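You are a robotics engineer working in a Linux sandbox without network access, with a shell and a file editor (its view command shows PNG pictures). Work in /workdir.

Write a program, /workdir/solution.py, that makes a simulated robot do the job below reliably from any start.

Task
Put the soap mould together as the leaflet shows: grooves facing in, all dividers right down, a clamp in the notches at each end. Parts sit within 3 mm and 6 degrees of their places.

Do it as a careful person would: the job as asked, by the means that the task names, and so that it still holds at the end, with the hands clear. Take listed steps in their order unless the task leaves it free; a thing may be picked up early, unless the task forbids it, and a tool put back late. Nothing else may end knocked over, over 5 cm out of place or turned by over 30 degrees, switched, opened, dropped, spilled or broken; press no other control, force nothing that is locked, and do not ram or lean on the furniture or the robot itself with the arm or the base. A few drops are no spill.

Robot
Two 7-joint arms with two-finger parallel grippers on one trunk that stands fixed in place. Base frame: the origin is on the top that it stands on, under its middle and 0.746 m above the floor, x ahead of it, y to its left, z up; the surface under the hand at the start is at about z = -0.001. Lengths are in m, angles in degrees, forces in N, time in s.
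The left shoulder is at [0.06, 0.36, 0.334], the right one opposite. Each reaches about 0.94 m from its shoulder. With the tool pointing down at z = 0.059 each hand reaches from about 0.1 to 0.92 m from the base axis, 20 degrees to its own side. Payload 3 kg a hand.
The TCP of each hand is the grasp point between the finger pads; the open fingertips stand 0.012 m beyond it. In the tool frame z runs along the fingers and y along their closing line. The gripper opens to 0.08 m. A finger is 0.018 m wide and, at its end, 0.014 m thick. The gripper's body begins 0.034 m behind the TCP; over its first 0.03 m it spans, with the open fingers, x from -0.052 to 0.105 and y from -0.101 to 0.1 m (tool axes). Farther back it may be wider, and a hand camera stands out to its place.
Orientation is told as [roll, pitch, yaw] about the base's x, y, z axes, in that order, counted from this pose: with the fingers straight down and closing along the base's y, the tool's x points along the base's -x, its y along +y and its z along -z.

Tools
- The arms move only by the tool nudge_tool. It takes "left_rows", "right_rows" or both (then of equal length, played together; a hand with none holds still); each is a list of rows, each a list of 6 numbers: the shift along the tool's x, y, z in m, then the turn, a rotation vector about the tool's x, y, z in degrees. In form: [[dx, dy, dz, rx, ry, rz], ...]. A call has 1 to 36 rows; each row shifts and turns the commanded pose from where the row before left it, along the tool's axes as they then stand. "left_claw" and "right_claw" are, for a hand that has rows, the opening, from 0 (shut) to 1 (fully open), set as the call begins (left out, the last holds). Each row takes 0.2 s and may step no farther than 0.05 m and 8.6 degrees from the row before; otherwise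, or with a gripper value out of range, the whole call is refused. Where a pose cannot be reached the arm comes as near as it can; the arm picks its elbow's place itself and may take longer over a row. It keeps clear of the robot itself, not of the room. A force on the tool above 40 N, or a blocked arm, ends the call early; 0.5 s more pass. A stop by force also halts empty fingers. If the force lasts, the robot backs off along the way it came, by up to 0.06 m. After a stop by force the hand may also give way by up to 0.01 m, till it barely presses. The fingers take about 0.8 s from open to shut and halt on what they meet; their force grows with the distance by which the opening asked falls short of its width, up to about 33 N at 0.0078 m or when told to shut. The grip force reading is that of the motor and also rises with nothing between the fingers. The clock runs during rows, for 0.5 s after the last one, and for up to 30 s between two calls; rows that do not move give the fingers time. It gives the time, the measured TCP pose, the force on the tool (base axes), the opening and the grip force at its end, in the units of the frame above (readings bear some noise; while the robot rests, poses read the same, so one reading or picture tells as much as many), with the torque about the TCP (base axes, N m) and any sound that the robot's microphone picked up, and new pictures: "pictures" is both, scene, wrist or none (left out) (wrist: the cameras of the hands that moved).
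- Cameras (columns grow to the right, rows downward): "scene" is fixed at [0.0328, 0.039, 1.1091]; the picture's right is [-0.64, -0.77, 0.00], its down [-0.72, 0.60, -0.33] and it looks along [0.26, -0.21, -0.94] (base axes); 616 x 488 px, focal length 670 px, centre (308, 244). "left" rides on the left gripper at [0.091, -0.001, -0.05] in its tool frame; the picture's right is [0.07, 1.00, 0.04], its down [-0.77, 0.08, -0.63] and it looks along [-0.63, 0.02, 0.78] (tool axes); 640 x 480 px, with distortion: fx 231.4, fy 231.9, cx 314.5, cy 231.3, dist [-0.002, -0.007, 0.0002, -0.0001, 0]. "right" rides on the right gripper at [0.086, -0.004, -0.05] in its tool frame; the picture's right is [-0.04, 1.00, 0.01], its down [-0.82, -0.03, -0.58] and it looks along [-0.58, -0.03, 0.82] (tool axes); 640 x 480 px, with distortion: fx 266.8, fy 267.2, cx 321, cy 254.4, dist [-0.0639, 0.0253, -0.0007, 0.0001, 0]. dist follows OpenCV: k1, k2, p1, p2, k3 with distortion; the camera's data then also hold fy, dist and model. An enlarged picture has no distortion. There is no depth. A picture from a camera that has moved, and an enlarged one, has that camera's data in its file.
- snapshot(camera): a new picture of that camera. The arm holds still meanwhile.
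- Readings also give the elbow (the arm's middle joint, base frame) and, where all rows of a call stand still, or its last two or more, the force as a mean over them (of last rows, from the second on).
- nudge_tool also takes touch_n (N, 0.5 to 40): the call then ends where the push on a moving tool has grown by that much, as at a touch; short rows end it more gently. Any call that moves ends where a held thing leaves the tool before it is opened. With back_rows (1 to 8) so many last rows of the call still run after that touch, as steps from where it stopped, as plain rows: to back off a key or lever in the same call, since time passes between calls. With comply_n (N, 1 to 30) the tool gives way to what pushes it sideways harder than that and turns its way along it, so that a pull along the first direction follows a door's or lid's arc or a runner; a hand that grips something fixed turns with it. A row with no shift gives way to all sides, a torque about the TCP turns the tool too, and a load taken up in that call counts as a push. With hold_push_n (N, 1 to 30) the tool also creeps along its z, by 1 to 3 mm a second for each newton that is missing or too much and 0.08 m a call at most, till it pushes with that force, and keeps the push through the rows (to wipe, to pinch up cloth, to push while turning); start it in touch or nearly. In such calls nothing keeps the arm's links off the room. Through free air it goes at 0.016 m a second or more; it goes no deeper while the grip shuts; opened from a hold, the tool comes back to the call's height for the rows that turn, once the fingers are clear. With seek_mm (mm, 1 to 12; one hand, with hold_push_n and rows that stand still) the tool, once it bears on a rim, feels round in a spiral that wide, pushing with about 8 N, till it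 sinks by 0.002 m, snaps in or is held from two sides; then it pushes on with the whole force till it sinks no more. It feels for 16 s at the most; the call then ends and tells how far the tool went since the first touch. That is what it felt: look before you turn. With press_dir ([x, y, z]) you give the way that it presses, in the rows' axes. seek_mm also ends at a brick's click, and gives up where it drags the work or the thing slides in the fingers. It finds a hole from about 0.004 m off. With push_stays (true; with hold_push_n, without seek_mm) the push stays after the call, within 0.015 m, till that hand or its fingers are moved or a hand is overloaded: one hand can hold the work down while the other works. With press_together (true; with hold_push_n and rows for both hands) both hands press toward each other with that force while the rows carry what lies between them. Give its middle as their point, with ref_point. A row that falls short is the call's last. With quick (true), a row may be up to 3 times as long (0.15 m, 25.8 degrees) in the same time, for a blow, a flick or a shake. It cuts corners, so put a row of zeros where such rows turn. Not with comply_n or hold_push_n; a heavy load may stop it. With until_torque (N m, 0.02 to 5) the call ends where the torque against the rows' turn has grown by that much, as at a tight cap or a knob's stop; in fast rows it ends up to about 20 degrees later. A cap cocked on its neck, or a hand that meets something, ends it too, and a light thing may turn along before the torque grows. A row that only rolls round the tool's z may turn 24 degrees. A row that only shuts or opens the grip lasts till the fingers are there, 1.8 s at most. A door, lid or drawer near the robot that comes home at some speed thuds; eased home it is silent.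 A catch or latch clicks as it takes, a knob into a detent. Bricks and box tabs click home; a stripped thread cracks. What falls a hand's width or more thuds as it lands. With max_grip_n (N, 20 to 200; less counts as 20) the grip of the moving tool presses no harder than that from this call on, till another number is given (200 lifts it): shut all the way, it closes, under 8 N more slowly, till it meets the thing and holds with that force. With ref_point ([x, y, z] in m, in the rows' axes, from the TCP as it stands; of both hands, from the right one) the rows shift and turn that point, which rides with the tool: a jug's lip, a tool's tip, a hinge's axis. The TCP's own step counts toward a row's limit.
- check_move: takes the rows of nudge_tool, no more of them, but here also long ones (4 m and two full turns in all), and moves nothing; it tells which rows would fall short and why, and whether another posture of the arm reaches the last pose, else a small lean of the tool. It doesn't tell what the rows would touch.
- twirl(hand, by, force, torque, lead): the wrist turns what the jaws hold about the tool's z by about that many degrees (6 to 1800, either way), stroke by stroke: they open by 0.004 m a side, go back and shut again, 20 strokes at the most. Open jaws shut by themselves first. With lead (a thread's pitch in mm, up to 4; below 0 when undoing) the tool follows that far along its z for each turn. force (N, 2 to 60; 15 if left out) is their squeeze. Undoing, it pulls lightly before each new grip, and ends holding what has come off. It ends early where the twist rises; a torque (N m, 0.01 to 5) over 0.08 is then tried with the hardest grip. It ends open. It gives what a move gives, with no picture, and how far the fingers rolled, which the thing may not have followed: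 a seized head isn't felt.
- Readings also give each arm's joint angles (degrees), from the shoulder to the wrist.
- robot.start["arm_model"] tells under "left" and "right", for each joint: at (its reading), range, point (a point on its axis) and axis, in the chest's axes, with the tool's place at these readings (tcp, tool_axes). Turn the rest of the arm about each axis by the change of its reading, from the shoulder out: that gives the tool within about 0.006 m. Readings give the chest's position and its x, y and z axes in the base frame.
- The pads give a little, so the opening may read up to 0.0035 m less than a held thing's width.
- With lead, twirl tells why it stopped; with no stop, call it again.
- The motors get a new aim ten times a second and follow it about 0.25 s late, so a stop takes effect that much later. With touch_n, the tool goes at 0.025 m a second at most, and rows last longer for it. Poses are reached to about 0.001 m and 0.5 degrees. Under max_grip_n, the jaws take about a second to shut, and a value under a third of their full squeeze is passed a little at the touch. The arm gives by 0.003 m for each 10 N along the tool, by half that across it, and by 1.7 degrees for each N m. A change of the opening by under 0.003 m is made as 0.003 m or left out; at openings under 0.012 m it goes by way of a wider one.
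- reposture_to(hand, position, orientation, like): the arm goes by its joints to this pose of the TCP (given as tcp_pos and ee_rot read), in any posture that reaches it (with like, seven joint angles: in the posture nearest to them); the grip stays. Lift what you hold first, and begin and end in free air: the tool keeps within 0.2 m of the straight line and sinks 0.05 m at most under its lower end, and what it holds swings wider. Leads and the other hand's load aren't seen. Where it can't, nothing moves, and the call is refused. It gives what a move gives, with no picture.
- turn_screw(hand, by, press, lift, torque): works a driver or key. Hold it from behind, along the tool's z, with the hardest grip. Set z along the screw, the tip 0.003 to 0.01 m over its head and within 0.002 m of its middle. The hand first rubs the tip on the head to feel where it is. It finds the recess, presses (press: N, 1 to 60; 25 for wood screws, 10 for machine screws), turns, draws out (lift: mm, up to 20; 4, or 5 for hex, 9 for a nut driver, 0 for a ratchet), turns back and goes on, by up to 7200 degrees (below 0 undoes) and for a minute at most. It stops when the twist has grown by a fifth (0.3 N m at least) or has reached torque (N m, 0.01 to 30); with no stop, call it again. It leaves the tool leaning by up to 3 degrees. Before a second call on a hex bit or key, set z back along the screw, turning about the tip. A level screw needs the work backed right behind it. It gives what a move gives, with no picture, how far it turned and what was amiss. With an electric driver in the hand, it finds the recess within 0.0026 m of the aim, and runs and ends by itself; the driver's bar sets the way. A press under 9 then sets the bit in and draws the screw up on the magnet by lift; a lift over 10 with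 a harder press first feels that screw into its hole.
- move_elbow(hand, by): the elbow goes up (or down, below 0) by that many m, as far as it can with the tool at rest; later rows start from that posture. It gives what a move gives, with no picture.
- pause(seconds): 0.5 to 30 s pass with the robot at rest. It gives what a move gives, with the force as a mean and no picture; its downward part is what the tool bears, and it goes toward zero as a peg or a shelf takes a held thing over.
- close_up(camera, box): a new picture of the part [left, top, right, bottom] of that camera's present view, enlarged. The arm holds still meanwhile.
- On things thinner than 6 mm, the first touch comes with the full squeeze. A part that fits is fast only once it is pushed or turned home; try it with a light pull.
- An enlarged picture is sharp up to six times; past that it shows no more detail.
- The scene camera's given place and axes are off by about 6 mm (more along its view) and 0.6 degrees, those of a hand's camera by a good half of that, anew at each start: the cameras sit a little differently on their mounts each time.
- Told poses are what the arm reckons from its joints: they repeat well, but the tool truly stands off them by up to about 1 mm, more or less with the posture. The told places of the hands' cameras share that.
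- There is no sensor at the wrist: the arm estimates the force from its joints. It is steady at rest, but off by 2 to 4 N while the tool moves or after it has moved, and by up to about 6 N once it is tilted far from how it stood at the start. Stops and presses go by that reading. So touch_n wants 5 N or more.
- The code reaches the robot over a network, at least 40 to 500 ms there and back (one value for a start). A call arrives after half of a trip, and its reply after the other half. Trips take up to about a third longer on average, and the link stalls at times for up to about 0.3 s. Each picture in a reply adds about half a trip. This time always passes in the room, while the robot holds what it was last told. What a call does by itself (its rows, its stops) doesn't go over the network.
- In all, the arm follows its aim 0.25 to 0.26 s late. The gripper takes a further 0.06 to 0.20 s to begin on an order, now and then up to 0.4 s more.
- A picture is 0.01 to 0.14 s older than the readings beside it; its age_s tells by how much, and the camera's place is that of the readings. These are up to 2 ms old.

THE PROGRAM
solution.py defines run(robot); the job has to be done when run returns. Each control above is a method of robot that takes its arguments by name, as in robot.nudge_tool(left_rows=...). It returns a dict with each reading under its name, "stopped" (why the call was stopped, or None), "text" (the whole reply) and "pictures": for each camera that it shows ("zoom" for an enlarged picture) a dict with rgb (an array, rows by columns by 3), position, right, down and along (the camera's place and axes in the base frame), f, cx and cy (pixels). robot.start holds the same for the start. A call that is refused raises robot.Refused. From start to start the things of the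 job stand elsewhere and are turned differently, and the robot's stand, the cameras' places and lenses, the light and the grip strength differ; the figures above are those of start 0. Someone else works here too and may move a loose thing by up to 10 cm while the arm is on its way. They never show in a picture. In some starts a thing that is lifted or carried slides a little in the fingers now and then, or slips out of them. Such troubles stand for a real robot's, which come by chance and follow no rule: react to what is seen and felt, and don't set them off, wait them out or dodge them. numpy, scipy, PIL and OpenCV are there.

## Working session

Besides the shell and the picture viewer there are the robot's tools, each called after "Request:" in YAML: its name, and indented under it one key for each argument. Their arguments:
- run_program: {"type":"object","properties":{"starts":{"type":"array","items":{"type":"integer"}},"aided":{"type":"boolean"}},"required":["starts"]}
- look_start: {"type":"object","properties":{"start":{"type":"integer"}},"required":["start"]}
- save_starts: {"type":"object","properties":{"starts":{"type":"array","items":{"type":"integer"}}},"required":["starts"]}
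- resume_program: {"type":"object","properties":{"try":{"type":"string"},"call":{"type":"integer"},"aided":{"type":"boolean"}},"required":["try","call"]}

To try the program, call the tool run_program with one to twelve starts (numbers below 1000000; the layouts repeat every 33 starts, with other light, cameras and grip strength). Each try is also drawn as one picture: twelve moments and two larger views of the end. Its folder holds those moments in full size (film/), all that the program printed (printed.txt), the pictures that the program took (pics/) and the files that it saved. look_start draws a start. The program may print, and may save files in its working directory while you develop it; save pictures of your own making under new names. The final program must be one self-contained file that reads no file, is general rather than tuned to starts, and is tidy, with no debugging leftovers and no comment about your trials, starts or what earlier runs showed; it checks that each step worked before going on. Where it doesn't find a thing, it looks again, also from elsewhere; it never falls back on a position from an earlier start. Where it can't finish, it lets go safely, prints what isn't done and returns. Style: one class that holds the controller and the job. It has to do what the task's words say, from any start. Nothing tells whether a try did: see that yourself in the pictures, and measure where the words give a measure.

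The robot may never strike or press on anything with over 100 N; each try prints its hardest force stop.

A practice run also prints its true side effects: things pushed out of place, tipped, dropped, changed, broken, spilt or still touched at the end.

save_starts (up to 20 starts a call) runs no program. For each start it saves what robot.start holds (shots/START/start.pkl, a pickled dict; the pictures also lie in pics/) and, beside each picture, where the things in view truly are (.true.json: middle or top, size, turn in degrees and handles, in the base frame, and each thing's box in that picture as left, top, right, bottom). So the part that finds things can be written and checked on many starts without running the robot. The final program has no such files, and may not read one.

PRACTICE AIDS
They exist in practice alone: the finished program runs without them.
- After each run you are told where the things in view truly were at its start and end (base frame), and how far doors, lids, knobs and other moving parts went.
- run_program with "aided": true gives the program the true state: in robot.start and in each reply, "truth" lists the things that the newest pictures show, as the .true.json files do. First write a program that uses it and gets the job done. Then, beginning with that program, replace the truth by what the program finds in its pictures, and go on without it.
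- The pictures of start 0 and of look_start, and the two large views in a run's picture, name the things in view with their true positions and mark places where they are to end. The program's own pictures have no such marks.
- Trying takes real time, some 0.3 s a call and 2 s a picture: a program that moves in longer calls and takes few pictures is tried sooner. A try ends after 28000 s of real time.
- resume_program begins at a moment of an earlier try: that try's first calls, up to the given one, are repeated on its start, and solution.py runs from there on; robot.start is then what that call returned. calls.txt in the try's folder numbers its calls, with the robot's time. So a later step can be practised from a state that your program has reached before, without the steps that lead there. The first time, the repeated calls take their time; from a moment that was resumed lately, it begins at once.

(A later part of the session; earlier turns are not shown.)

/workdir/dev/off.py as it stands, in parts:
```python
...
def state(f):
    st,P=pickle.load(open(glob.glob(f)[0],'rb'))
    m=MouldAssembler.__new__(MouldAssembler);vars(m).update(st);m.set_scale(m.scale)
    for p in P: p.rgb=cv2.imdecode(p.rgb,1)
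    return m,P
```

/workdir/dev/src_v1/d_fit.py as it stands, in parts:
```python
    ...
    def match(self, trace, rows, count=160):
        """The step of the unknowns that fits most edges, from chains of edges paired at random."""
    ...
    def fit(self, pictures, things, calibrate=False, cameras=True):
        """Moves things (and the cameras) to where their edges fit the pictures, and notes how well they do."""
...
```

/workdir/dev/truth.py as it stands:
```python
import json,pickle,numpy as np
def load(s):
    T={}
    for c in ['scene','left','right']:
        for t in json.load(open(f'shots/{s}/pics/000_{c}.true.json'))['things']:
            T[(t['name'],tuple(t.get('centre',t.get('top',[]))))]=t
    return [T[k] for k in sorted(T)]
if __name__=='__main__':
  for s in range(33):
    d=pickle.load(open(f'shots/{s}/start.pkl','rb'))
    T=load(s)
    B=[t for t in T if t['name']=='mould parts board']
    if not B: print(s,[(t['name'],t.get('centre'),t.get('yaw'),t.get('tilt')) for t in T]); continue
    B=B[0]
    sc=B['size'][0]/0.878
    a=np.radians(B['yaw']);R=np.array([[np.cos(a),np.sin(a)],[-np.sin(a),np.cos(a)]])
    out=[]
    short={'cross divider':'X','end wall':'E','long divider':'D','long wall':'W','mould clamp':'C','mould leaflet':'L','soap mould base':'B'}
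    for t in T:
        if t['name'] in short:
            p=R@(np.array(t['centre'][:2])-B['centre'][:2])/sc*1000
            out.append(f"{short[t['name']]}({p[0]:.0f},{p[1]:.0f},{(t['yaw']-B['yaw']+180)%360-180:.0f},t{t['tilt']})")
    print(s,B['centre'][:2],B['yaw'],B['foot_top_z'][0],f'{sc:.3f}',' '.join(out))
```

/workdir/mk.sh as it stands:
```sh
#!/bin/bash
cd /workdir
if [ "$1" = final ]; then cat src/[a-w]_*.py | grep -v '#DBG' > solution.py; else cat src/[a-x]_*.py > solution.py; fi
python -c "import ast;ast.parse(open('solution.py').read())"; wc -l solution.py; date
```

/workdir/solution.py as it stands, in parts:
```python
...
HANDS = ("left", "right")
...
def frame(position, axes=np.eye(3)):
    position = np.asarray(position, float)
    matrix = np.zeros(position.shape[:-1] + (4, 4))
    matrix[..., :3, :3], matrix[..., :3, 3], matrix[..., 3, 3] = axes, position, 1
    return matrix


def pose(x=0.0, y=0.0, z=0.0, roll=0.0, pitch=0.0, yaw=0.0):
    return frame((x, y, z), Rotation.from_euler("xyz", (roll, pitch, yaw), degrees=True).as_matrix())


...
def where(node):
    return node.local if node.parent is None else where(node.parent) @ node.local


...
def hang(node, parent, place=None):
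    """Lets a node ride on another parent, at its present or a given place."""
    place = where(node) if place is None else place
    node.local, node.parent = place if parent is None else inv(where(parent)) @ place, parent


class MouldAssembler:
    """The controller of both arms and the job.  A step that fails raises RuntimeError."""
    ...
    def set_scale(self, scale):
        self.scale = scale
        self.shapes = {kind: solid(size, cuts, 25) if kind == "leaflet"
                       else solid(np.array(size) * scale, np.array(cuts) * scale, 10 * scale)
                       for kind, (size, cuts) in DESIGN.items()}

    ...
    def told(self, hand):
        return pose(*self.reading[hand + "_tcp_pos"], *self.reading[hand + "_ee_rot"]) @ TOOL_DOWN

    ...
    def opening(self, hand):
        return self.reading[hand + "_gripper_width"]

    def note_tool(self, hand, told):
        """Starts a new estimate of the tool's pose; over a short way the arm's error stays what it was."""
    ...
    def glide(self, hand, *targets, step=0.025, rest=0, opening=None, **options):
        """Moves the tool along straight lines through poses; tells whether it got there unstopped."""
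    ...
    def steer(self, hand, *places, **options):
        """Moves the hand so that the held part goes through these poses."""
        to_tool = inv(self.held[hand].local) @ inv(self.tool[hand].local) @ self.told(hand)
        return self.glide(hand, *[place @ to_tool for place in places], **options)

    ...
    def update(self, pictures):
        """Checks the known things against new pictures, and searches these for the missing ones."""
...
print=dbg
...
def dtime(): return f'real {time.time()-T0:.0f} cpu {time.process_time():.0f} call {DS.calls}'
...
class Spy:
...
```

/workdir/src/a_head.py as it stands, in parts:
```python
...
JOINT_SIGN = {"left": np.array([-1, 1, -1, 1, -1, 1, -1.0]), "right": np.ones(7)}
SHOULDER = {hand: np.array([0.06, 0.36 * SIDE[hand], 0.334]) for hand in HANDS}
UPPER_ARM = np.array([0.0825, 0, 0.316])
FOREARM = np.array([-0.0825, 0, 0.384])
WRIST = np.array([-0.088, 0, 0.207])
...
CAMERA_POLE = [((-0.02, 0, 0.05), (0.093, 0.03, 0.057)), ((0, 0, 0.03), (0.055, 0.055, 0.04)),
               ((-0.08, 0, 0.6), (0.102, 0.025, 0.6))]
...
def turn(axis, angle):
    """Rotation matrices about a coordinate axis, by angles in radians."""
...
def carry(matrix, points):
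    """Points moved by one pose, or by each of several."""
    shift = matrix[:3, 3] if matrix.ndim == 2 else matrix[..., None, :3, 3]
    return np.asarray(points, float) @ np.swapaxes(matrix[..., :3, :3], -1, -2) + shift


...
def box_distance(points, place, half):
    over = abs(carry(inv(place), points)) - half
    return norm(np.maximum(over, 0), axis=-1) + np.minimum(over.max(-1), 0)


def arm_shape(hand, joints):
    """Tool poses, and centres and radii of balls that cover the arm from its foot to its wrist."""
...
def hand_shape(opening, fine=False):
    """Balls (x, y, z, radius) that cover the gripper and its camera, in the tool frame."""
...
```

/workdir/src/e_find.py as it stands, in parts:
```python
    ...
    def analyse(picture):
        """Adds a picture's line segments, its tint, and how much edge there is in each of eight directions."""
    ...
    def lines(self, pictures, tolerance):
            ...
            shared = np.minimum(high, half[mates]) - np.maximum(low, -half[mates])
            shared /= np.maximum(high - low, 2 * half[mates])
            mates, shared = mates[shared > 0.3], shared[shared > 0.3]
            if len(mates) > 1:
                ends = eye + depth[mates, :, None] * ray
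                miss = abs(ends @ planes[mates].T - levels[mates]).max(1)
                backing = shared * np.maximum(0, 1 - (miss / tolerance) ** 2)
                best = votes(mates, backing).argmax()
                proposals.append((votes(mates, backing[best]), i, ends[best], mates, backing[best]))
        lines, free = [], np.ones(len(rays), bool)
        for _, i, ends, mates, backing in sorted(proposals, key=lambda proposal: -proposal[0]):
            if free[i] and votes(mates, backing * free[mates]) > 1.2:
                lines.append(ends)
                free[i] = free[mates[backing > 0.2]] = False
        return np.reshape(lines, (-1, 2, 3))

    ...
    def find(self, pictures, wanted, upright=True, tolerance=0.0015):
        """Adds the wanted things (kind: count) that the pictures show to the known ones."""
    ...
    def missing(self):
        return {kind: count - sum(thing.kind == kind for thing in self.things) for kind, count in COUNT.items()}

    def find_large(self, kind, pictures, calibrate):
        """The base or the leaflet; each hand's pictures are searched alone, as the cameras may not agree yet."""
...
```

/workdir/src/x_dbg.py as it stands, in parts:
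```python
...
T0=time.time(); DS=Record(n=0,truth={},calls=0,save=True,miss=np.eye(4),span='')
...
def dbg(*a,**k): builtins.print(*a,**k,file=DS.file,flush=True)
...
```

View /workdir/dev/a.png

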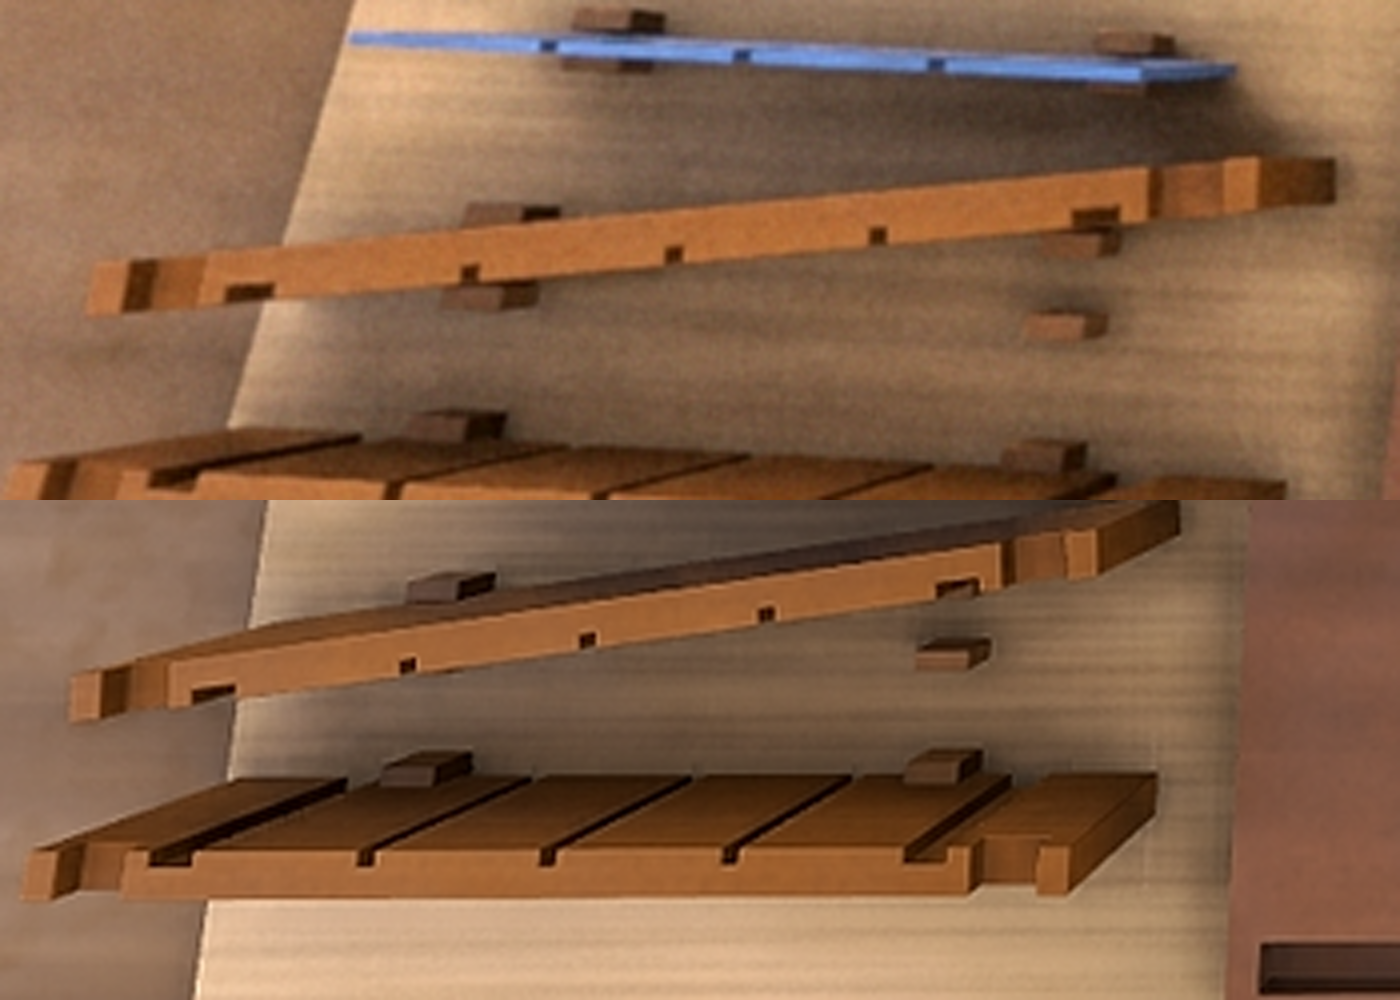

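```bash
cd /workdir && cat > dev/res.py <<'E'
"""python dev/res.py PKLGLOB body.py : solution.py = debug build + embedded state + body (defines go(m))"""
import sys,glob,pickle,base64,zlib,subprocess
subprocess.run(['./mk.sh'])
st,P=pickle.load(open(glob.glob(sys.argv[1])[0],'rb'));st.pop('truth',None)
b=base64.b85encode(zlib.compress(pickle.dumps(st))).decode()
open('solution.py','a').write(f'''
import base64,zlib
STATE={b!r}
def truth_of(m,names,h='right'):
    return [(np.round(np.array(x['centre'])*1e3).tolist(),x['yaw'],x['tilt']) for x in m.robot.snapshot(camera=h)['truth'] if x['name'] in names]
def run(robot):
    DS.file=open('dbg.txt','w')
    r=Spy(robot);r.start=dict(robot.start,pictures={{h:r.snapshot(camera=h)['pictures'][h] for h in HANDS}})
    m=DS.m=MouldAssembler(r);st=pickle.loads(zlib.decompress(base64.b85decode(STATE)));st.pop('reading')
    vars(m).update(st);m.set_scale(m.scale)
    for h in HANDS: m.note_tool(h,m.told(h))
    try: go(m)
    except Exception: print(traceback.format_exc()[-1500:])
    print('END',dtime())
'''+open(sys.argv[2]).read())
E
cat > dev/body.py <<'E'
def go(m):
    h='right'
    F=lambda:(m.reading[h+'_ft_force'],m.reading[h+'_torque'])
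    part=m.at_work[0]
    # empty-hand force noise with the other hand
    for i in range(8):
        m.glide('left',pose(z=0.008*(1,1,-1,-1)[i%4])@m.told('left'),step=0.004,rest=2);print('noise',(1,1,-1,-1)[i%4],m.reading['left_ft_force'],m.reading['left_torque'])
    hang(part,m.tool[h]);part.width=m.opening(h);m.held[h]=part
    home=where(part);half=m.shapes[part.kind].half
    print('rest',F(),truth_of(m,['long wall','mould parts board']))
    m.steer(h,pose(z=0.006)@home,step=0.003,rest=2);print('up6',F())
    m.steer(h,home,step=0.003,rest=2);print('back',F())
    for end in (-1,1):
        pivot=frame(half*(0.55*end,0,-1))
        m.steer(h,home@pivot@pose(pitch=6*end)@inv(pivot),step=0.003,rest=2);print('end',end,F(),truth_of(m,['long wall','mould parts board']))
        if end==-1: m.steer(h,home,step=0.003,rest=2);print('back',F())
    m.steer(h,home@pivot@pose(pitch=6*end,yaw=-7)@inv(pivot),step=0.003,rest=2);print('yaw',F(),truth_of(m,['long wall','mould parts board']))
    for z in (0.006,0.012,0.025):
        m.steer(h,home@pivot@pose(z=z,pitch=6*end,yaw=-7)@inv(pivot),step=0.003,rest=2);print('up',z,F(),truth_of(m,['long wall','mould parts board']))
E
python dev/res.py 'runs/017_start45/d002*' dev/body.py
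```

```text
1475 solution.py
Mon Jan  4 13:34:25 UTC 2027
```

Request:
resume_program:
  try: "017_start45"
  call: 84
  aided: true

```text
start 45: the program ran to its end; ended at 183 s after 26 calls; force stops 0; side effects: sm side0 is still touched; picture: runs/021_start45/film.png
truly, at the start (base frame, m): soap mould base middle [0.301, 0.094, 0.013], turned -91.0 degrees; long wall middle [0.336, 0.378, 0.027], turned 96.0 degrees; end wall middle [0.287, -0.078, 0.023], turned -1.0 degrees; mould clamp middle [0.308, -0.252, 0.016], turned 97.0 degrees; long wall middle [0.28, 0.382, 0.027], turned -91.0 degrees; end wall middle [0.286, -0.115, 0.023], turned -2.0 degrees; mould clamp middle [0.239, -0.345, 0.006], turned -131.0 degrees; long divider middle [0.376, 0.371, 0.028], turned -91.0 degrees; cross divider middle [0.286, -0.15, 0.028], turned -1.0 degrees; cross divider middle [0.301, -0.177, 0.027], turned -4.0 degrees; cross divider middle [0.284, -0.217, 0.028], turned -1.0 degrees; mould leaflet middle [0.551, 0.087, 0.126], turned -91.0 degrees; carboy pump middle [0.952, 0.014, 0.255], slid to -0.0 (shut 0.0, open 0.03)
truly, at the end (base frame, m): soap mould base middle [0.294, 0.093, 0.013], turned -90.0 degrees; long wall middle [0.328, 0.377, 0.057], turned 88.0 degrees; mould clamp middle [0.307, -0.252, 0.016], turned 98.0 degrees; long wall middle [0.268, 0.382, 0.027], turned -90.0 degrees; mould clamp middle [0.239, -0.345, 0.006], turned -131.0 degrees; long divider middle [0.366, 0.372, 0.028], turned -90.0 degrees; cross divider middle [0.282, -0.217, 0.028], turned 0.0 degrees; mould parts board middle [0.312, 0.093, 0.004], turned -90.0 degrees; mould leaflet middle [0.551, 0.087, 0.126], turned -91.0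 degrees
truly, parts that move: carboy pump slides from 0 (shut) to 30 (open) mm: -0 at the start, -0 to -0 on the way, -0 at the end
```

```bash
cd /workdir && cat runs/021_start45/dbg.txt | cut -c1-260
```

```text
noise 1 [0.5, 1.9, -3.7] [-0.15, -0.05, 0.02]
noise 1 [-0.4, 0.9, -3.7] [-0.08, -0.17, -0.14]
noise -1 [1.7, 1.4, -0.9] [-0.01, -0.13, 0.12]
noise -1 [0.6, 0.3, 0.8] [0.01, -0.25, 0.05]
noise 1 [0.3, 2.4, -2.9] [-0.25, -0.24, -0.02]
noise 1 [-0.3, 0.7, -1.6] [-0.06, -0.23, -0.06]
noise -1 [1.9, 0.9, 2.5] [-0.05, 0.0, -0.08]
noise -1 [0.6, -1.0, 1.8] [0.18, -0.23, -0.02]
rest ([-1.0, 0.7, 2.7], [-0.3, 0.03, 0.05]) [([336.0, 378.0, 27.0], 96.0, 0), ([280.0, 382.0, 27.0], -91.0, 0), ([319.0, 93.0, 4.0], -91.0, 0)]
up6 ([1.3, 6.4, -6.5], [-0.2, -0.14, 0.13])
back ([-0.2, 5.3, -5.0], [-0.3, -0.12, 0.09])
end -1 ([0.9, 7.1, -8.9], [-0.33, -0.13, 0.16]) [([337.0, 374.0, 32.0], 96.0, 0), ([281.0, 380.0, 31.0], -92.0, 0), ([320.0, 90.0, 6.0], -92.0, 0)]
back ([-0.7, -6.6, 0.5], [-0.29, 0.22, 0.18])
end 1 ([-2.0, -16.0, 0.1], [-0.18, -0.09, 0.2]) [([337.0, 377.0, 32.0], 96.0, 3), ([281.0, 380.0, 27.0], -91.0, 0), ([320.0, 91.0, 4.0], -91.0, 0)]
yaw ([7.5, -12.1, -0.5], [0.05, -0.13, 0.3]) [([334.0, 378.0, 33.0], 96.0, 3), ([279.0, 381.0, 27.0], -91.0, 0), ([319.0, 92.0, 4.0], -91.0, 0)]
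up 0.006 ([1.3, -2.8, -11.0], [-0.15, -0.05, 0.47]) [([321.0, 381.0, 37.0], 97.0, 3), ([266.0, 382.0, 30.0], -90.0, 0), ([311.0, 93.0, 6.0], -90.0, 0)]
up 0.012 ([-0.5, 0.5, 0.7], [-0.12, -0.18, 0.0]) [([327.0, 378.0, 49.0], 88.0, 5), ([268.0, 382.0, 27.0], -90.0, 0), ([312.0, 93.0, 4.0], -90.0, 0)]
up 0.025 ([0.3, 0.0, 0.5], [-0.07, 0.17, 0.11]) [([328.0, 377.0, 57.0], 88.0, 5), ([268.0, 382.0, 27.0], -90.0, 0), ([312.0, 93.0, 4.0], -90.0, 0)]
END real 60 cpu 0 call 26
```

```bash
cd /workdir && cat > dev/body.py <<'E'
def go(m):
    h='right'
    F=lambda:(m.reading[h+'_ft_force'],m.reading[h+'_torque'],truth_of(m,['long wall','mould parts board']))
    part=m.at_work[0]
    hang(part,m.tool[h]);part.width=m.opening(h);m.held[h]=part
    home=where(part);half=m.shapes[part.kind].half
    print('rest',F())
    m.steer(h,pose(z=0.008)@home,step=0.003,rest=2);print('up8',F())
    end=1
    pivot=frame(half*(end,0,-1));peg=frame(half*(0.55*end,0,0))
    for a in (4,6,8,10):
        P=home@pivot@pose(pitch=a*end)@inv(pivot)
        m.steer(h,P,step=0.003,rest=2);print('pitch',a,F())
    for a in (3,6):
        Q=P@peg@pose(yaw=-a)@inv(peg)
        m.steer(h,Q,step=0.003,rest=2);print('yaw',a,F())
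    for z in (0.008,0.02):
        m.steer(h,pose(z=z)@Q,step=0.003,rest=2);print('up',z,F())
E
python dev/res.py 'runs/017_start45/d002*' dev/body.py
```

```text
1475 solution.py
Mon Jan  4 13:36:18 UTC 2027
```

Request:
resume_program:
  try: "017_start45"
  call: 84
  aided: true

```text
start 45: the program ran to its end; ended at 171 s after 21 calls; force stops 0; side effects: sm side0 is still touched; picture: runs/022_start45/film.png
truly, at the start (base frame, m): soap mould base middle [0.301, 0.094, 0.013], turned -91.0 degrees; long wall middle [0.336, 0.378, 0.027], turned 96.0 degrees; end wall middle [0.287, -0.078, 0.023], turned -1.0 degrees; mould clamp middle [0.308, -0.252, 0.016], turned 97.0 degrees; long wall middle [0.28, 0.382, 0.027], turned -91.0 degrees; end wall middle [0.286, -0.115, 0.023], turned -2.0 degrees; mould clamp middle [0.239, -0.345, 0.006], turned -131.0 degrees; long divider middle [0.376, 0.371, 0.028], turned -91.0 degrees; cross divider middle [0.286, -0.15, 0.028], turned -1.0 degrees; cross divider middle [0.301, -0.177, 0.027], turned -4.0 degrees; cross divider middle [0.284, -0.217, 0.028], turned -1.0 degrees; mould leaflet middle [0.551, 0.087, 0.126], turned -91.0 degrees; carboy pump middle [0.952, 0.014, 0.255], slid to -0.0 (shut 0.0, open 0.03)
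truly, at the end (base frame, m): soap mould base middle [0.302, 0.097, 0.013], turned -91.0 degrees; long wall middle [0.329, 0.384, 0.067], turned 90.0 degrees; long wall middle [0.281, 0.385, 0.027], turned -91.0 degrees; mould clamp middle [0.239, -0.345, 0.006], turned -131.0 degrees; long divider middle [0.377, 0.374, 0.028], turned -91.0 degrees; mould parts board middle [0.32, 0.096, 0.004], turned -91.0 degrees; mould leaflet middle [0.551, 0.087, 0.126], turned -91.0 degrees
truly, parts that move: carboy pump slides from 0 (shut) to 30 (open) mm: -0 at the start, -0 to -0 on the way, -0 at the end
```

```bash
cd /workdir && cat runs/022_start45/dbg.txt | cut -c1-260
```

```text
rest ([-0.7, 0.5, 2.8], [-0.28, 0.01, 0.04], [([336.0, 378.0, 27.0], 96.0, 0), ([280.0, 382.0, 27.0], -91.0, 0), ([319.0, 93.0, 4.0], -91.0, 0)])
up8 ([0.7, 7.0, -8.1], [-0.32, -0.07, 0.03], [([335.0, 378.0, 28.0], 96.0, 0), ([279.0, 382.0, 28.0], -91.0, 0), ([319.0, 93.0, 4.0], -91.0, 0)])
pitch 4 ([0.1, -3.2, -10.8], [-0.13, -0.06, 0.06], [([338.0, 378.0, 35.0], 96.0, 2), ([282.0, 382.0, 31.0], -92.0, 0), ([320.0, 93.0, 6.0], -92.0, 0)])
pitch 6 ([-0.2, -3.7, -11.3], [-0.19, -0.12, 0.05], [([335.0, 382.0, 39.0], 96.0, 3), ([280.0, 385.0, 31.0], -91.0, 0), ([319.0, 96.0, 6.0], -91.0, 0)])
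pitch 8 ([-0.5, -2.8, -11.1], [-0.14, -0.07, -0.17], [([335.0, 384.0, 45.0], 95.0, 6), ([280.0, 385.0, 31.0], -91.0, 0), ([320.0, 96.0, 6.0], -91.0, 0)])
pitch 10 ([0.5, 4.6, -9.7], [-0.17, 0.0, -0.19], [([335.0, 385.0, 49.0], 95.0, 9), ([281.0, 385.0, 29.0], -91.0, 0), ([320.0, 96.0, 5.0], -91.0, 0)])
yaw 3 ([0.2, -1.0, 1.5], [0.14, -0.14, 0.12], [([333.0, 383.0, 49.0], 93.0, 10), ([281.0, 385.0, 27.0], -91.0, 0), ([320.0, 96.0, 4.0], -91.0, 0)])
yaw 6 ([1.0, -1.1, 1.0], [0.04, 0.15, 0.11], [([328.0, 384.0, 46.0], 89.0, 9), ([281.0, 385.0, 27.0], -91.0, 0), ([320.0, 96.0, 4.0], -91.0, 0)])
up 0.008 ([0.3, 0.4, -0.7], [-0.14, 0.07, -0.05], [([328.0, 383.0, 55.0], 89.0, 9), ([281.0, 385.0, 27.0], -91.0, 0), ([320.0, 96.0, 4.0], -91.0, 0)])
up 0.02 ([0.2, -0.3, 0.7], [0.04, -0.1, -0.16], [([329.0, 384.0, 67.0], 90.0, 10), ([281.0, 385.0, 27.0], -91.0, 0), ([320.0, 96.0, 4.0], -91.0, 0)])
END real 35 cpu 1 call 21
```

```bash
cd /workdir && grep -h -A1 'REFUSED' runs/01[4-7]*/dbg.txt | grep -v '^--' | cut -c1-260 | head -70; cat dev/fake.py
```

```text
!! REFUSED reposture_to it found no way there; nothing moved
    left [38.0, -44.0, -15.0, 137.0, -14.0, 74.0, -0.0] -> [78.0, -53.0, -1.0, 154.0, -11.0, 58.0, 26.0] other [47.0, 8.0, 4.0, 135.0, -1.0, 70.0, -181.0] [0.162 0.027 0.44 ] [144. 103.  75.  69.  61.  71.  73.  88.]
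!! REFUSED reposture_to it found no way there; nothing moved
    left [52.0, -50.0, 2.0, 149.0, -3.0, 62.0, 9.0] -> [77.0, -51.0, -0.0, 153.0, -18.0, 64.0, 54.0] other [47.0, 8.0, 4.0, 135.0, -1.0, 70.0, -181.0] [0.179 0.045 0.424] [65. 66. 68. 73. 71. 71. 73. 77.]
!! REFUSED reposture_to it found no way there; nothing moved
    left [52.0, -50.0, 2.0, 149.0, -3.0, 62.0, 9.0] -> [77.0, -46.0, 1.0, 158.0, -19.0, 55.0, 58.0] other [47.0, 8.0, 4.0, 135.0, -1.0, 70.0, -181.0] [0.17  0.023 0.371] [65. 59. 57. 60. 56. 56. 61. 71.]
!! REFUSED reposture_to it found no way there; nothing moved
    left [51.0, -70.0, 0.0, 157.0, 22.0, 68.0, -44.0] -> [52.0, -73.0, 1.0, 170.0, 24.0, 59.0, -47.0] other [54.0, 8.0, 3.0, 135.0, 2.0, 70.0, -177.0] [0.187 0.106 0.4  ] [85. 77. 71. 65. 60. 56. 52. 45.]
!! REFUSED reposture_to it found no way there; nothing moved
    left [52.0, -71.0, 1.0, 159.0, 22.0, 68.0, -43.0] -> [52.0, -73.0, 1.0, 170.0, 24.0, 59.0, -47.0] other [54.0, 8.0, 3.0, 135.0, 2.0, 70.0, -177.0] [0.187 0.106 0.4  ] [84. 77. 71. 65. 61. 57. 52. 45.]
!! REFUSED reposture_to it found no way there; nothing moved
    left [67.0, -64.0, -4.0, 157.0, 5.0, 72.0, -1.0] -> [83.0, -55.0, -14.0, 172.0, -18.0, 58.0, 43.0] other [54.0, 8.0, 3.0, 135.0, 2.0, 70.0, -177.0] [0.157 0.103 0.275] [81. 73. 66. 62. 62. 62. 59. 60.]
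!! REFUSED reposture_to it found no way there; nothing moved
    left [64.0, -55.0, 1.0, 149.0, 6.0, 75.0, 7.0] -> [83.0, -55.0, -14.0, 172.0, -18.0, 58.0, 43.0] other [54.0, 8.0, 3.0, 135.0, 2.0, 70.0, -177.0] [0.157 0.103 0.275] [78. 71. 70. 65. 62. 60. 57. 60.]
!! REFUSED reposture_to it found no way there; nothing moved
    left [14.0, -33.0, -18.0, 163.0, -143.0, -32.0, 98.0] -> [6.0, -49.0, 52.0, 170.0, -94.0, -31.0, 115.0] other [49.0, 4.0, 2.0, 139.0, -1.0, 68.0, -181.0] [0.169 0.046 0.221] [88. 87. 88. 70. 53. 50. 42. 43.]
!! REFUSED reposture_to it found no way there; nothing moved
    left [80.0, -77.0, 3.0, 156.0, -12.0, 89.0, 50.0] -> [80.0, -47.0, -1.0, 168.0, -21.0, 48.0, 61.0] other [50.0, 7.0, 7.0, 135.0, 2.0, 70.0, -177.0] [0.154 0.047 0.303] [109. 115. 123. 107.  97.  86.  67.  51.]
!! REFUSED reposture_to it found no way there; nothing moved
    left [78.0, -56.0, 2.0, 154.0, -15.0, 70.0, 53.0] -> [80.0, -47.0, -1.0, 168.0, -21.0, 48.0, 61.0] other [50.0, 7.0, 7.0, 135.0, 2.0, 70.0, -177.0] [0.154 0.047 0.303] [81. 74. 70. 70. 73. 63. 57. 50.]
!! REFUSED reposture_to it found no way there; nothing moved
    right [108.0, -18.0, -60.0, 156.0, -26.0, 36.0, -196.0] -> [92.0, -42.0, -48.0, 172.0, -73.0, 46.0, -85.0] other [-2.0, -36.0, -34.0, 146.0, -20.0, 66.0, -22.0] [ 0.266 -0.111  0.197] [189. 181. 176. 159. 139. 122. 109. 102.]
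!! REFUSED reposture_to it found no way there; nothing moved
    left [23.0, -56.0, -58.0, 172.0, -49.0, 60.0, -87.0] -> [34.0, -80.0, -70.0, 172.0, -74.0, 87.0, -45.0] other [-1.0, -36.0, -34.0, 146.0, -21.0, 66.0, -21.0] [0.299 0.471 0.182] [72. 66. 60. 56. 53. 51. 51. 53.]
exec(open('dev/off.py').read())
DS.save=False
VERB='-v' in sys.argv
LOG=[]
def dbg(*a,**k):
    if VERB: print(*a,**k)
    if a and a[0] in('FETCH',): LOG.append(f'{a[1][0]}{a[1].split()[-1][0]}:{a[2][0]}{a[3]}')
    if a and a[0] in('HANDOVER','PRESS'): LOG.append(a[0])
class Fake:
    class Refused(Exception): pass
    def __init__(s,n):
        s.start=pickle.load(open(f'shots/{n}/start.pkl','rb'));s.q={h:PARKED.copy() for h in HANDS};s.w={h:.08 for h in HANDS};s.m=None;s.minroom=[1,1]
    def rd(s):
        r={'stopped':None,'text':'','clock':0}
        for h in HANDS:
            T=arm_shape(h,s.q[h])[0][0]
            r.update({h+'_tcp_pos':T[:3,3],h+'_ee_rot':Rotation.from_matrix((T@TOOL_DOWN)[:3,:3]).as_euler('xyz',degrees=True),h+'_joint angles':s.q[h],h+'_gripper_width':s.w[h],h+'_grasp_force':0,h+'_ft_force':0})
        return r
    def nudge_tool(s,**k):
        for h in HANDS:
            if h+'_claw' in k: s.w[h]=k[h+'_claw']*.08 or s.next_w
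            T=arm_shape(h,s.q[h])[0][0]
            for row in k.get(h+'_rows',[]):
                if not any(row): continue
                T=T@twist(np.r_[row[:3],np.radians(row[3:])]);J=adjust_arm(h,s.q[h],T)
                if not len(J) or abs(J-s.q[h]).max(1).min()>30: LOG.append('SHORT'*(LOG[-1] not in('SHORT','')));dbg('SHORT',h,s.q[h].round(),T[:3,3].round(3),len(J));break
                s.q[h]=J[norm(J-s.q[h],axis=1).argmin()]
        return s.rd()
    def reposture_to(s,hand,position,orientation,like):
        s.q[hand]=np.array(like);return s.rd()
def setup(n):
    r=Fake(n);m=MouldAssembler(r);m.reading=r.rd();T=load(n);TT=truths(T)
    b=[t for t in T if t['name']=='soap mould base'][0];m.set_scale(b['size'][0]/.29)
    for h in HANDS: m.note_tool(h,m.told(h))
    def survey():
        m.things=[link(P,kind=k,seat=None,failures=0,presses=0) for k,P in TT]
        m.base=[t for t in m.things if t.kind=='base'][0];m.table=m.base.local[2,3]-m.shapes['base'].half[2]-BOARD_THICKNESS
        for k in COUNT: COUNT[k]=COUNT0[k]
        for k in COUNT:
            while m.missing()[k]: m.things.append(link(pose(.4,.45,.04),kind=k,seat=None,failures=0,presses=0))
    def fit(pictures,things,**k):
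        for t in things: t.quality=.8;t.seen=100
    g=m.grasp
    def grasp(hand,part,grip): r.next_w=grip.width;g(hand,part,grip);r.next_w=0
    p=m.press
    def press(part): p(part);part.local=part.way
    w=m.watch
    def watch(hand,spots,*a):
        w(hand,spots,*a);C=where(m.tool[hand])@m.mount[hand].local
        hid=m.hidden(spots,C[:3,3],[(where(m.tool[h]),m.opening(h)) for h in HANDS],[t for t in m.things if t.kind=='leaflet']).sum()
        LOG.append(f'w{norm(C[:3,3]-spots.mean(0))*100:.0f}'+'!'*hid)
    m.survey=survey;m.fit=fit;m.shoot=lambda h,b:[0];m.grasp=grasp;m.press=press;m.watch=watch
    return m,r
COUNT0=dict(COUNT)
if __name__=='__main__':
  for n in [int(a) for a in sys.argv[1:] if a!='-v']:
    t=time.time();m,r=setup(n);LOG.clear();MOST_MISHAPS=2
    import io,contextlib
    o=io.StringIO()
    with contextlib.redirect_stdout(sys.stdout if VERB else o): m.work()
    print(n,f'{time.time()-t:.0f}s',' '.join(LOG).replace(' PRESS',''),o.getvalue().replace('The mould is put together.\n',''),flush=True)
```

```bash
cd /workdir && cat > dev/ref.py <<'E'
exec(open('dev/off.py').read())
import re
def info(h,q):
    T,c,r=arm_shape(h,q);e=hand_shape(.08);c=np.r_[c[0],carry(T[0],e[:,:3])];r=np.r_[r,e[:,3]]
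    out=[]
    for mid,half in CAMERA_POLE[::2]:
        d=box_distance(c,frame(mid),half)-r;out+=[round(d.min()*1e3),int(d.argmin())]
    d=norm(c[12:,None]-c[None,:7],axis=-1)-r[12:,None]-r[:7];i=np.unravel_index(d.argmin(),d.shape)
    return out+[round(d.min()*1e3),int(i[0]+12),int(i[1]),round(q[3]),round(q[5])]
print('refused')
for f in glob.glob('runs/01[4-7]*/dbg.txt'):
    for l in open(f):
        g=re.match(r'\s+(left|right) (\[.*?\]) -> (\[.*?\])',l)
        if g: print(g[1],info(g[1],np.array(eval(g[3]))))
A=set()
for f in glob.glob('runs/01[4-7]*/d*.pkl'):
    st,P=pickle.load(open(f,'rb'))
    for h in HANDS: A.add(tuple(info(h,np.array(st['reading'][h+'_joint angles']))))
for k,s in((0,1),(2,1),(4,1),(7,-1)): print('accepted',k,sorted(A,key=lambda a:s*a[k])[:7])
E
python dev/ref.py; grep -n -B3 -A12 'REFUSED' runs/017_start42/dbg.txt | cut -c1-150 | grep -v '   m ' | head -40
```

```text
refused
left [220, 0, 213, 3, -16, 12, 4, 172, 87]
left [220, 0, 27, 17, 183, 12, 3, 154, 58]
left [220, 0, 45, 14, 180, 12, 3, 153, 64]
left [220, 0, 29, 14, 150, 12, 3, 158, 55]
left [220, 0, 116, 16, 116, 35, 4, 170, 59]
left [220, 0, 116, 16, 116, 35, 4, 170, 59]
left [169, 37, 55, 17, 88, 12, 3, 172, 58]
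left [169, 37, 55, 17, 88, 12, 3, 172, 58]
left [112, 37, 25, 17, 0, 12, 3, 170, -31]
left [187, 37, 31, 14, 93, 12, 3, 168, 48]
left [187, 37, 31, 14, 93, 12, 3, 168, 48]
right [189, 16, 134, 14, 57, 13, 3, 172, 46]
accepted 0 [(18, 30, 67, 16, 206, 13, 4, 152, 40), (18, 30, 56, 17, 185, 13, 4, 156, 40), (22, 30, 67, 16, 207, 13, 4, 152, 42), (23, 30, 55, 17, 182, 13, 4, 156, 41), (24, 30, 56, 17, 180, 13, 4, 157, 40), (25, 30, 69, 16, 206, 13, 4, 152, 41), (31, 30, 70, 16, 226, 13, 4, 148, 48)]
accepted 2 [(220, 0, 23, 7, 403, 13, 6, 72, 59), (77, 30, 27, 12, 241, 12, 3, 144, 27), (90, 30, 28, 12, 242, 12, 3, 144, 30), (59, 30, 28, 12, 243, 12, 3, 144, 23), (114, 37, 28, 17, 17, 12, 3, 169, -23), (162, 37, 29, 17, 59, 12, 4, 173, 64), (161, 37, 30, 17, 59, 12, 4, 173, 65)]
accepted 4 [(220, 0, 220, 3, 9, 12, 4, 172, 88), (114, 37, 28, 17, 17, 12, 3, 169, -23), (220, 0, 211, 4, 39, 12, 3, 172, 41), (206, 38, 184, 31, 41, 12, 3, 171, 28), (220, 0, 225, 12, 45, 14, 3, 162, -26), (114, 35, 109, 17, 50, 12, 4, 159, 29), (115, 35, 109, 17, 50, 12, 4, 159, 28)]
accepted 7 [(184, 16, 129, 14, 65, 13, 3, 174, 35), (162, 37, 29, 17, 59, 12, 4, 173, 64), (161, 37, 30, 17, 59, 12, 4, 173, 65), (220, 0, 222, 4, 64, 12, 3, 173, 47), (162, 37, 30, 17, 59, 12, 4, 173, 65), (189, 31, 199, 31, 70, 14, 4, 173, -20), (220, 0, 167, 11, 71, 13, 3, 172, 25)]
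86-FETCH cross divider right 7.3 clock 430.8 real 1858 cpu 157 call 275
87-grasp 32 right cross divider 0.87 48.5 [0.5 0.5 0.4 | 0.3 -0.0 -0.1] grip [-41.6 0.0 20.6 | 0.0 -32.0 0.0]
88-  width 0.003 0.003 33.0 [-0.1 -0.0 -0.5 | -0.1 -0.2 0.3] [3.4, -0.4, 0.4]
89:!! REFUSED reposture_to it found no way there; nothing moved
90-    left [38.0, -44.0, -15.0, 137.0, -14.0, 74.0, -0.0] -> [78.0, -53.0, -1.0, 154.0, -11.0, 58.0, 26.0] other [47.0, 8.0, 4.0, 135.0, -1.0, 70.0, 
91-!! 291 nudge_tool None | ['left hand out of reach, approached as far as the arm can: row 12 (row 12: the arm would meet the other arm; short by 0.0
92:!! REFUSED reposture_to it found no way there; nothing moved
93-    left [52.0, -50.0, 2.0, 149.0, -3.0, 62.0, 9.0] -> [77.0, -51.0, -0.0, 153.0, -18.0, 64.0, 54.0] other [47.0, 8.0, 4.0, 135.0, -1.0, 70.0, -181
94-!! 293 nudge_tool None | ['left hand out of reach, approached as far as the arm can: row 1 (row 1: the arm would meet the other arm; short by 0.019
95:!! REFUSED reposture_to it found no way there; nothing moved
96-    left [52.0, -50.0, 2.0, 149.0, -3.0, 62.0, 9.0] -> [77.0, -46.0, 1.0, 158.0, -19.0, 55.0, 58.0] other [47.0, 8.0, 4.0, 135.0, -1.0, 70.0, -181.
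97-!! 295 nudge_tool None | ['left hand out of reach, approached as far as the arm can: row 1 (row 1: the arm would meet the other arm; short by 0.024
98-Mishap: the left hand finds no place to watch from
99-    real 1923 cpu 161 call 295
100-update 33 6 base:56/523 end wa:84/162 long w:76/528 end wa:86/162 long w:75/581 cross :73/2 long d:75/364
101:!! REFUSED reposture_to it found no way there; nothing moved
102-    left [51.0, -70.0, 0.0, 157.0, 22.0, 68.0, -44.0] -> [52.0, -73.0, 1.0, 170.0, 24.0, 59.0, -47.0] other [54.0, 8.0, 3.0, 135.0, 2.0, 70.0, -17
103-!! 323 nudge_tool None | ['left hand out of reach, approached as far as the arm can: row 5 (row 5: the arm would meet the other arm; short by 0.01
104:!! REFUSED reposture_to it found no way there; nothing moved
105-    left [52.0, -71.0, 1.0, 159.0, 22.0, 68.0, -43.0] -> [52.0, -73.0, 1.0, 170.0, 24.0, 59.0, -47.0] other [54.0, 8.0, 3.0, 135.0, 2.0, 70.0, -17
106-!! 326 nudge_tool None | ['left hand out of reach, approached as far as the arm can: row 5 (row 5: the arm would meet the other arm; short by 0.01
107:!! REFUSED reposture_to it found no way there; nothing moved
108-    left [67.0, -64.0, -4.0, 157.0, 5.0, 72.0, -1.0] -> [83.0, -55.0, -14.0, 172.0, -18.0, 58.0, 43.0] other [54.0, 8.0, 3.0, 135.0, 2.0, 70.0, -1
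109-!! 329 nudge_tool None | ['left hand out of reach, approached as far as the arm can: row 4 (row 4: the arm would meet the other arm; short by 0.00
110:!! REFUSED reposture_to it found no way there; nothing moved
111-    left [64.0, -55.0, 1.0, 149.0, 6.0, 75.0, 7.0] -> [83.0, -55.0, -14.0, 172.0, -18.0, 58.0, 43.0] other [54.0, 8.0, 3.0, 135.0, 2.0, 70.0, -177
112-!! 332 nudge_tool None | ['left hand out of reach, approached as far as the arm can: row 3 (row 3: the arm would meet the other arm; short by 0.00
113-Mishap: the left hand finds no place to watch from
114-    real 2065 cpu 168 call 332
115-update 34 6 base:58/550 end wa:84/164 long w:75/534 end wa:86/158 long w:75/582 cross :79/16 long d:76/372
119-over 0 [[-1.2, 0.8, 0.1], [-1.2, 0.3, 0.6]] ([134.3, 0.1, -0.3], [-0.0, 0.6, 15.7])
121-IN   0 0 [[0.5, -0.5, -3.3], [0.5, -0.3, -3.5]] ([134.6, 0.4, -0.3], [-0.0, 0.6, 15.7])
--
130-FETCH cross divider right 8.4 clock 646.0 real 2277 cpu 175 call 400
131-grasp 43 right cross divider 0.9 48.5 [0.7 0.2 0.4 | 0.4 -0.1 -0.0] grip [-19.8 0.0 20.6 | 0.0 -32.0 0.0]
132-  width 0.003 0.003 32.9 [0.6 0.6 -0.3 | -0.1 0.0 0.2] [1.8, -1.0, 0.2]
133:!! REFUSED reposture_to it found no way there; nothing moved
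134-    left [14.0, -33.0, -18.0, 163.0, -143.0, -32.0, 98.0] -> [6.0, -49.0, 52.0, 170.0, -94.0, -31.0, 115.0] other [49.0, 4.0, 2.0, 139.0, -1.0, 68
137-over 0 [[-0.3, -0.2, -0.6], [-0.3, 0.0, -0.3]] ([133.8, -0.2, -0.2], [-0.3, 0.7, 15.8])
139-IN   0 0 [[-0.7, 0.2, -2.9], [-0.7, -0.1, -2.7]] ([134.1, -0.0, -0.1], [-0.3, 0.8, 15.8])
```

```bash
cd /workdir && cat > dev/ref.py <<'E'
exec(open('dev/off.py').read())
import re
def pts(h,q):
    a=np.radians(q)*JOINT_SIGN[h];ax=[np.eye(3)]
    for i in range(7): ax.append(ax[-1]@turn(2-i%2,a[i]))
    e=SHOULDER[h]+ax[3]@UPPER_ARM;w=e+ax[4]@FOREARM;t=w+ax[6]@WRIST
    return np.array([SHOULDER[h],e,w,t]),t-ax[7][:,2]*.207
def sd(a,b):
    u=np.linspace(0,1,40)[:,None]
    return norm((a[0]+u*(a[1]-a[0]))[:,None]-(b[0]+u*(b[1]-b[0])),axis=2).min()
def info(ql,qr):
    A,_=pts('left',ql);B,_=pts('right',qr)
    D=[round(sd(A[i:i+2],B[j:j+2])*1e3) for i in range(3) for j in range(3)]
    C=[]
    for h,q in(('left',ql),('right',qr)):
        T,c,r=arm_shape(h,q);e=hand_shape(.08);C.append((np.r_[c[0],carry(T[0],e[:,:3])],np.r_[r,e[:,3]]))
    d=norm(C[0][0][:,None]-C[1][0],axis=2)-C[0][1][:,None]-C[1][1];i=np.unravel_index(d.argmin(),d.shape)
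    return tuple(D+[round(d.min()*1e3),int(i[0]),int(i[1]),round(d[:16,:16].min()*1e3)])
print('refused')
for f in glob.glob('runs/017*42/dbg.txt'):
    for l in open(f):
        g=re.match(r'\s+(left) (\[.*?\]) -> (\[.*?\]) other (\[.*?\])',l)
        if g: print(info(eval(g[2]),eval(g[4])),info(eval(g[3]),eval(g[4])))
A={}
for f in glob.glob('runs/01[4-7]*/d*.pkl'):
    st,P=pickle.load(open(f,'rb'))
    q=[np.array(st['reading'][h+'_joint angles']) for h in HANDS];i=info(*q)
    A[tuple(np.round(np.array(i[:9])/25))]=i
for k in (4,5,7,8,9,12): print('accepted',k,*sorted(A.values(),key=lambda a:a[k])[:4],sep='\n  ')
E
python dev/ref.py; grep -h -o 'would meet.*' runs/017_start42/dbg.txt | head -3
```

```text
refused
(688, 476, 476, 594, 450, 450, 590, 322, 322, 145, 37, 14, 269) (688, 476, 476, 443, 353, 374, 341, 167, 186, 91, 38, 13, 145)
(688, 476, 476, 458, 350, 364, 409, 144, 144, 65, 37, 13, 149) (688, 476, 476, 433, 345, 369, 362, 162, 171, 78, 33, 10, 134)
(688, 476, 476, 458, 350, 364, 409, 144, 144, 65, 37, 13, 149) (688, 476, 476, 423, 313, 331, 363, 161, 164, 72, 33, 10, 117)
(682, 435, 434, 530, 402, 405, 398, 181, 185, 90, 38, 13, 219) (682, 435, 434, 533, 358, 358, 427, 153, 153, 47, 31, 14, 172)
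(682, 435, 434, 527, 396, 398, 401, 179, 182, 83, 38, 13, 212) (682, 435, 434, 533, 358, 358, 427, 153, 153, 47, 31, 14, 172)
(682, 435, 434, 497, 366, 371, 409, 172, 172, 85, 38, 13, 167) (682, 435, 434, 486, 280, 280, 461, 195, 168, 60, 34, 13, 96)
(682, 435, 434, 454, 351, 366, 379, 157, 163, 78, 38, 13, 135) (682, 435, 434, 486, 280, 280, 461, 195, 168, 60, 34, 13, 96)
(692, 483, 482, 684, 439, 439, 639, 311, 302, 162, 37, 14, 225) (658, 483, 482, 494, 259, 259, 434, 222, 174, 46, 38, 17, 135)
(687, 437, 435, 553, 448, 453, 463, 251, 251, 169, 37, 13, 242) (687, 437, 435, 456, 275, 277, 403, 170, 141, 46, 38, 17, 115)
(687, 437, 435, 451, 343, 358, 380, 155, 159, 80, 33, 10, 135) (687, 437, 435, 456, 275, 277, 403, 170, 141, 46, 38, 17, 115)
accepted
  4
  (462, 341, 350, 265, 135, 185, 265, 153, 170, 51, 14, 10, 51)
  (453, 332, 342, 273, 141, 181, 273, 164, 168, 62, 10, 10, 62)
  (447, 323, 334, 291, 152, 174, 292, 183, 163, 63, 10, 10, 63)
  (373, 318, 374, 230, 154, 196, 231, 192, 150, 41, 10, 10, 41)
accepted
  5
  (501, 355, 357, 344, 217, 152, 344, 239, 140, 44, 34, 37, 109)
  (496, 434, 459, 359, 205, 155, 360, 205, 147, 48, 29, 38, 73)
  (489, 391, 403, 393, 261, 158, 393, 275, 149, 51, 15, 38, 103)
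  (518, 370, 370, 333, 211, 159, 333, 224, 139, 40, 34, 37, 92)
accepted
  7
  (462, 341, 350, 265, 135, 185, 265, 153, 170, 51, 14, 10, 51)
  (667, 592, 592, 446, 322, 330, 382, 156, 149, 64, 37, 33, 169)
  (453, 332, 342, 273, 141, 181, 273, 164, 168, 62, 10, 10, 62)
  (679, 591, 591, 460, 317, 319, 385, 166, 147, 57, 37, 33, 161)
accepted
  8
  (561, 547, 608, 332, 238, 243, 288, 173, 126, 48, 38, 16, 87)
  (718, 640, 489, 689, 526, 338, 583, 326, 128, 98, 38, 38, 376)
  (632, 622, 648, 340, 279, 279, 288, 186, 132, 40, 38, 17, 106)
  (526, 375, 375, 330, 206, 160, 330, 215, 136, 37, 34, 37, 82)
accepted
  9
  (452, 474, 652, 287, 346, 339, 286, 346, 325, 28, 12, 4, 28)
  (620, 593, 599, 519, 325, 325, 512, 221, 166, 32, 38, 33, 103)
  (720, 626, 604, 464, 340, 339, 347, 200, 164, 33, 38, 34, 128)
  (632, 629, 661, 340, 287, 289, 288, 180, 140, 36, 17, 3, 83)
accepted
  12
  (452, 474, 652, 287, 346, 339, 286, 346, 325, 28, 12, 4, 28)
  (455, 218, 218, 382, 164, 168, 400, 230, 209, 39, 11, 11, 39)
  (373, 318, 374, 230, 154, 196, 231, 192, 150, 41, 10, 10, 41)
  (364, 305, 362, 241, 164, 187, 244, 212, 152, 43, 10, 10, 43)
would meet the other arm; short by 0.01 m and 1.0 degrees)']
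would meet the other arm; short by 0.019 m and 3.0 degrees)']
would meet the other arm; short by 0.024 m and 3.0 degrees)']
```

```bash
cd /workdir && cat > dev/prof.py <<'E'
exec(open('dev/off.py').read())
import resource,cProfile,pstats
def dbg(*a,**k): pass
R=lambda s:print(s,resource.getrusage(0).ru_maxrss//1024,'MB',round(time.process_time(),1),round(time.time()-T0,1),flush=True)
print=builtins.print
R('start')
m,P=state('runs/017_start45/d001*');R('load %d'%len(P))
for p in P: m.analyse(p)
R('analyse')
m.things=[]
m.base=m.find_large('base',P[:32],True);R('base')
l=m.find_large('leaflet',P[:32],False);R('leaflet')
m.things=[m.base,l]
m.find(P[:32],m.missing());R('find')
m.fit(P,[t for t in m.things if t is not l],calibrate=True);R('fit')
m.things=[t for t in m.things if t.kind not in('cross divider','long wall')]
m.find(P,m.missing(),False);R('find general');print(m.missing())
E
python dev/prof.py; OPENBLAS_NUM_THREADS=1 OMP_NUM_THREADS=1 python dev/prof.py | tail -3; python -c "import numpy;numpy.show_config()" | grep -i -E 'name|openblas conf' | head; nproc; env | grep -i thread
```

```text
start 85 MB 0.4 0.0
load 40 121 MB 0.6 0.1
analyse 300 MB 2.8 2.3
base 497 MB 14.1 9.7
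leaflet 497 MB 20.1 14.6
find 880 MB 42.4 30.7
fit 1051 MB 50.5 34.8
find general 1433 MB 86.3 67.4
{'long wall': 0, 'end wall': 0, 'long divider': 0, 'cross divider': 0, 'clamp': 0}
fit 1051 MB 35.0 34.6
find general 1432 MB 66.3 65.9
{'long wall': 0, 'end wall': 0, 'long divider': 0, 'cross divider': 0, 'clamp': 0}
      "name": "gcc",
      "name": "cython",
      "name": "gcc",
      "name": "scipy-openblas",
      "openblas configuration": "OpenBLAS 0.3.30  USE64BITINT DYNAMIC_ARCH NO_AFFINITY Haswell MAX_THREADS=64",
      "name": "scipy-openblas",
      "openblas configuration": "OpenBLAS 0.3.30  USE64BITINT DYNAMIC_ARCH NO_AFFINITY Haswell MAX_THREADS=64",
2
numpy/__config__.py:155: UserWarning: Install `pyyaml` for better output
  warnings.warn("Install `pyyaml` for better output", stacklevel=1)
```

```bash
cd /workdir && sed -i 's/proposals.append((votes(mates, backing\[best\]), i, ends\[best\], mates, backing\[best\]))/proposals.append((votes(mates, backing[best]), i, ends[best].copy(), mates, backing[best].copy()))/' src/e_find.py && cat >> dev/prof.py <<'E'
E
OPENBLAS_NUM_THREADS=1 python -m cProfile -o /tmp/p.out dev/prof.py; python -c "
import pstats;pstats.Stats('/tmp/p.out').sort_stats('tottime').print_stats(14)" | tail -20 | cut -c1-150
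```

```text
start 88 MB 0.4 0.0
load 40 125 MB 0.6 0.1
analyse 304 MB 2.7 2.3
base 379 MB 10.8 10.3
leaflet 379 MB 15.9 15.4
find 379 MB 32.8 32.3
fit 502 MB 38.1 37.6
find general 502 MB 68.4 67.9
{'long wall': 0, 'end wall': 0, 'long divider': 0, 'cross divider': 0, 'clamp': 0}
   Ordered by: internal time
   List reduced from 2345 to 14 due to restriction <14>

   ncalls  tottime  percall  cumtime  percall filename:lineno(function)
  1465411   16.833    0.000   16.833    0.000 {method 'reduce' of 'numpy.ufunc' objects}
   276951   11.200    0.000   11.590    0.000 <string>:108(carry)
    24808    7.388    0.000   17.969    0.001 <string>:549(project)
        6    6.815    1.136   16.256    2.709 <string>:738(lines)
      178    4.426    0.025   28.708    0.161 <string>:778(rate)
   104293    2.154    0.000    6.879    0.000 <string>:244(crosses)
     8904    2.089    0.000   13.252    0.001 <string>:572(trace)
      575    1.564    0.003    2.213    0.004 <string>:633(settle)
   521804    1.371    0.000    2.140    0.000 <string>:752(<genexpr>)
       80    0.957    0.012    0.957    0.012 {method 'detect' of 'cv2.LineSegmentDetector' objects}
      343    0.784    0.002    2.747    0.008 <string>:215(solid)
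     4365    0.627    0.000    0.627    0.000 <string>:628(agreement)
```

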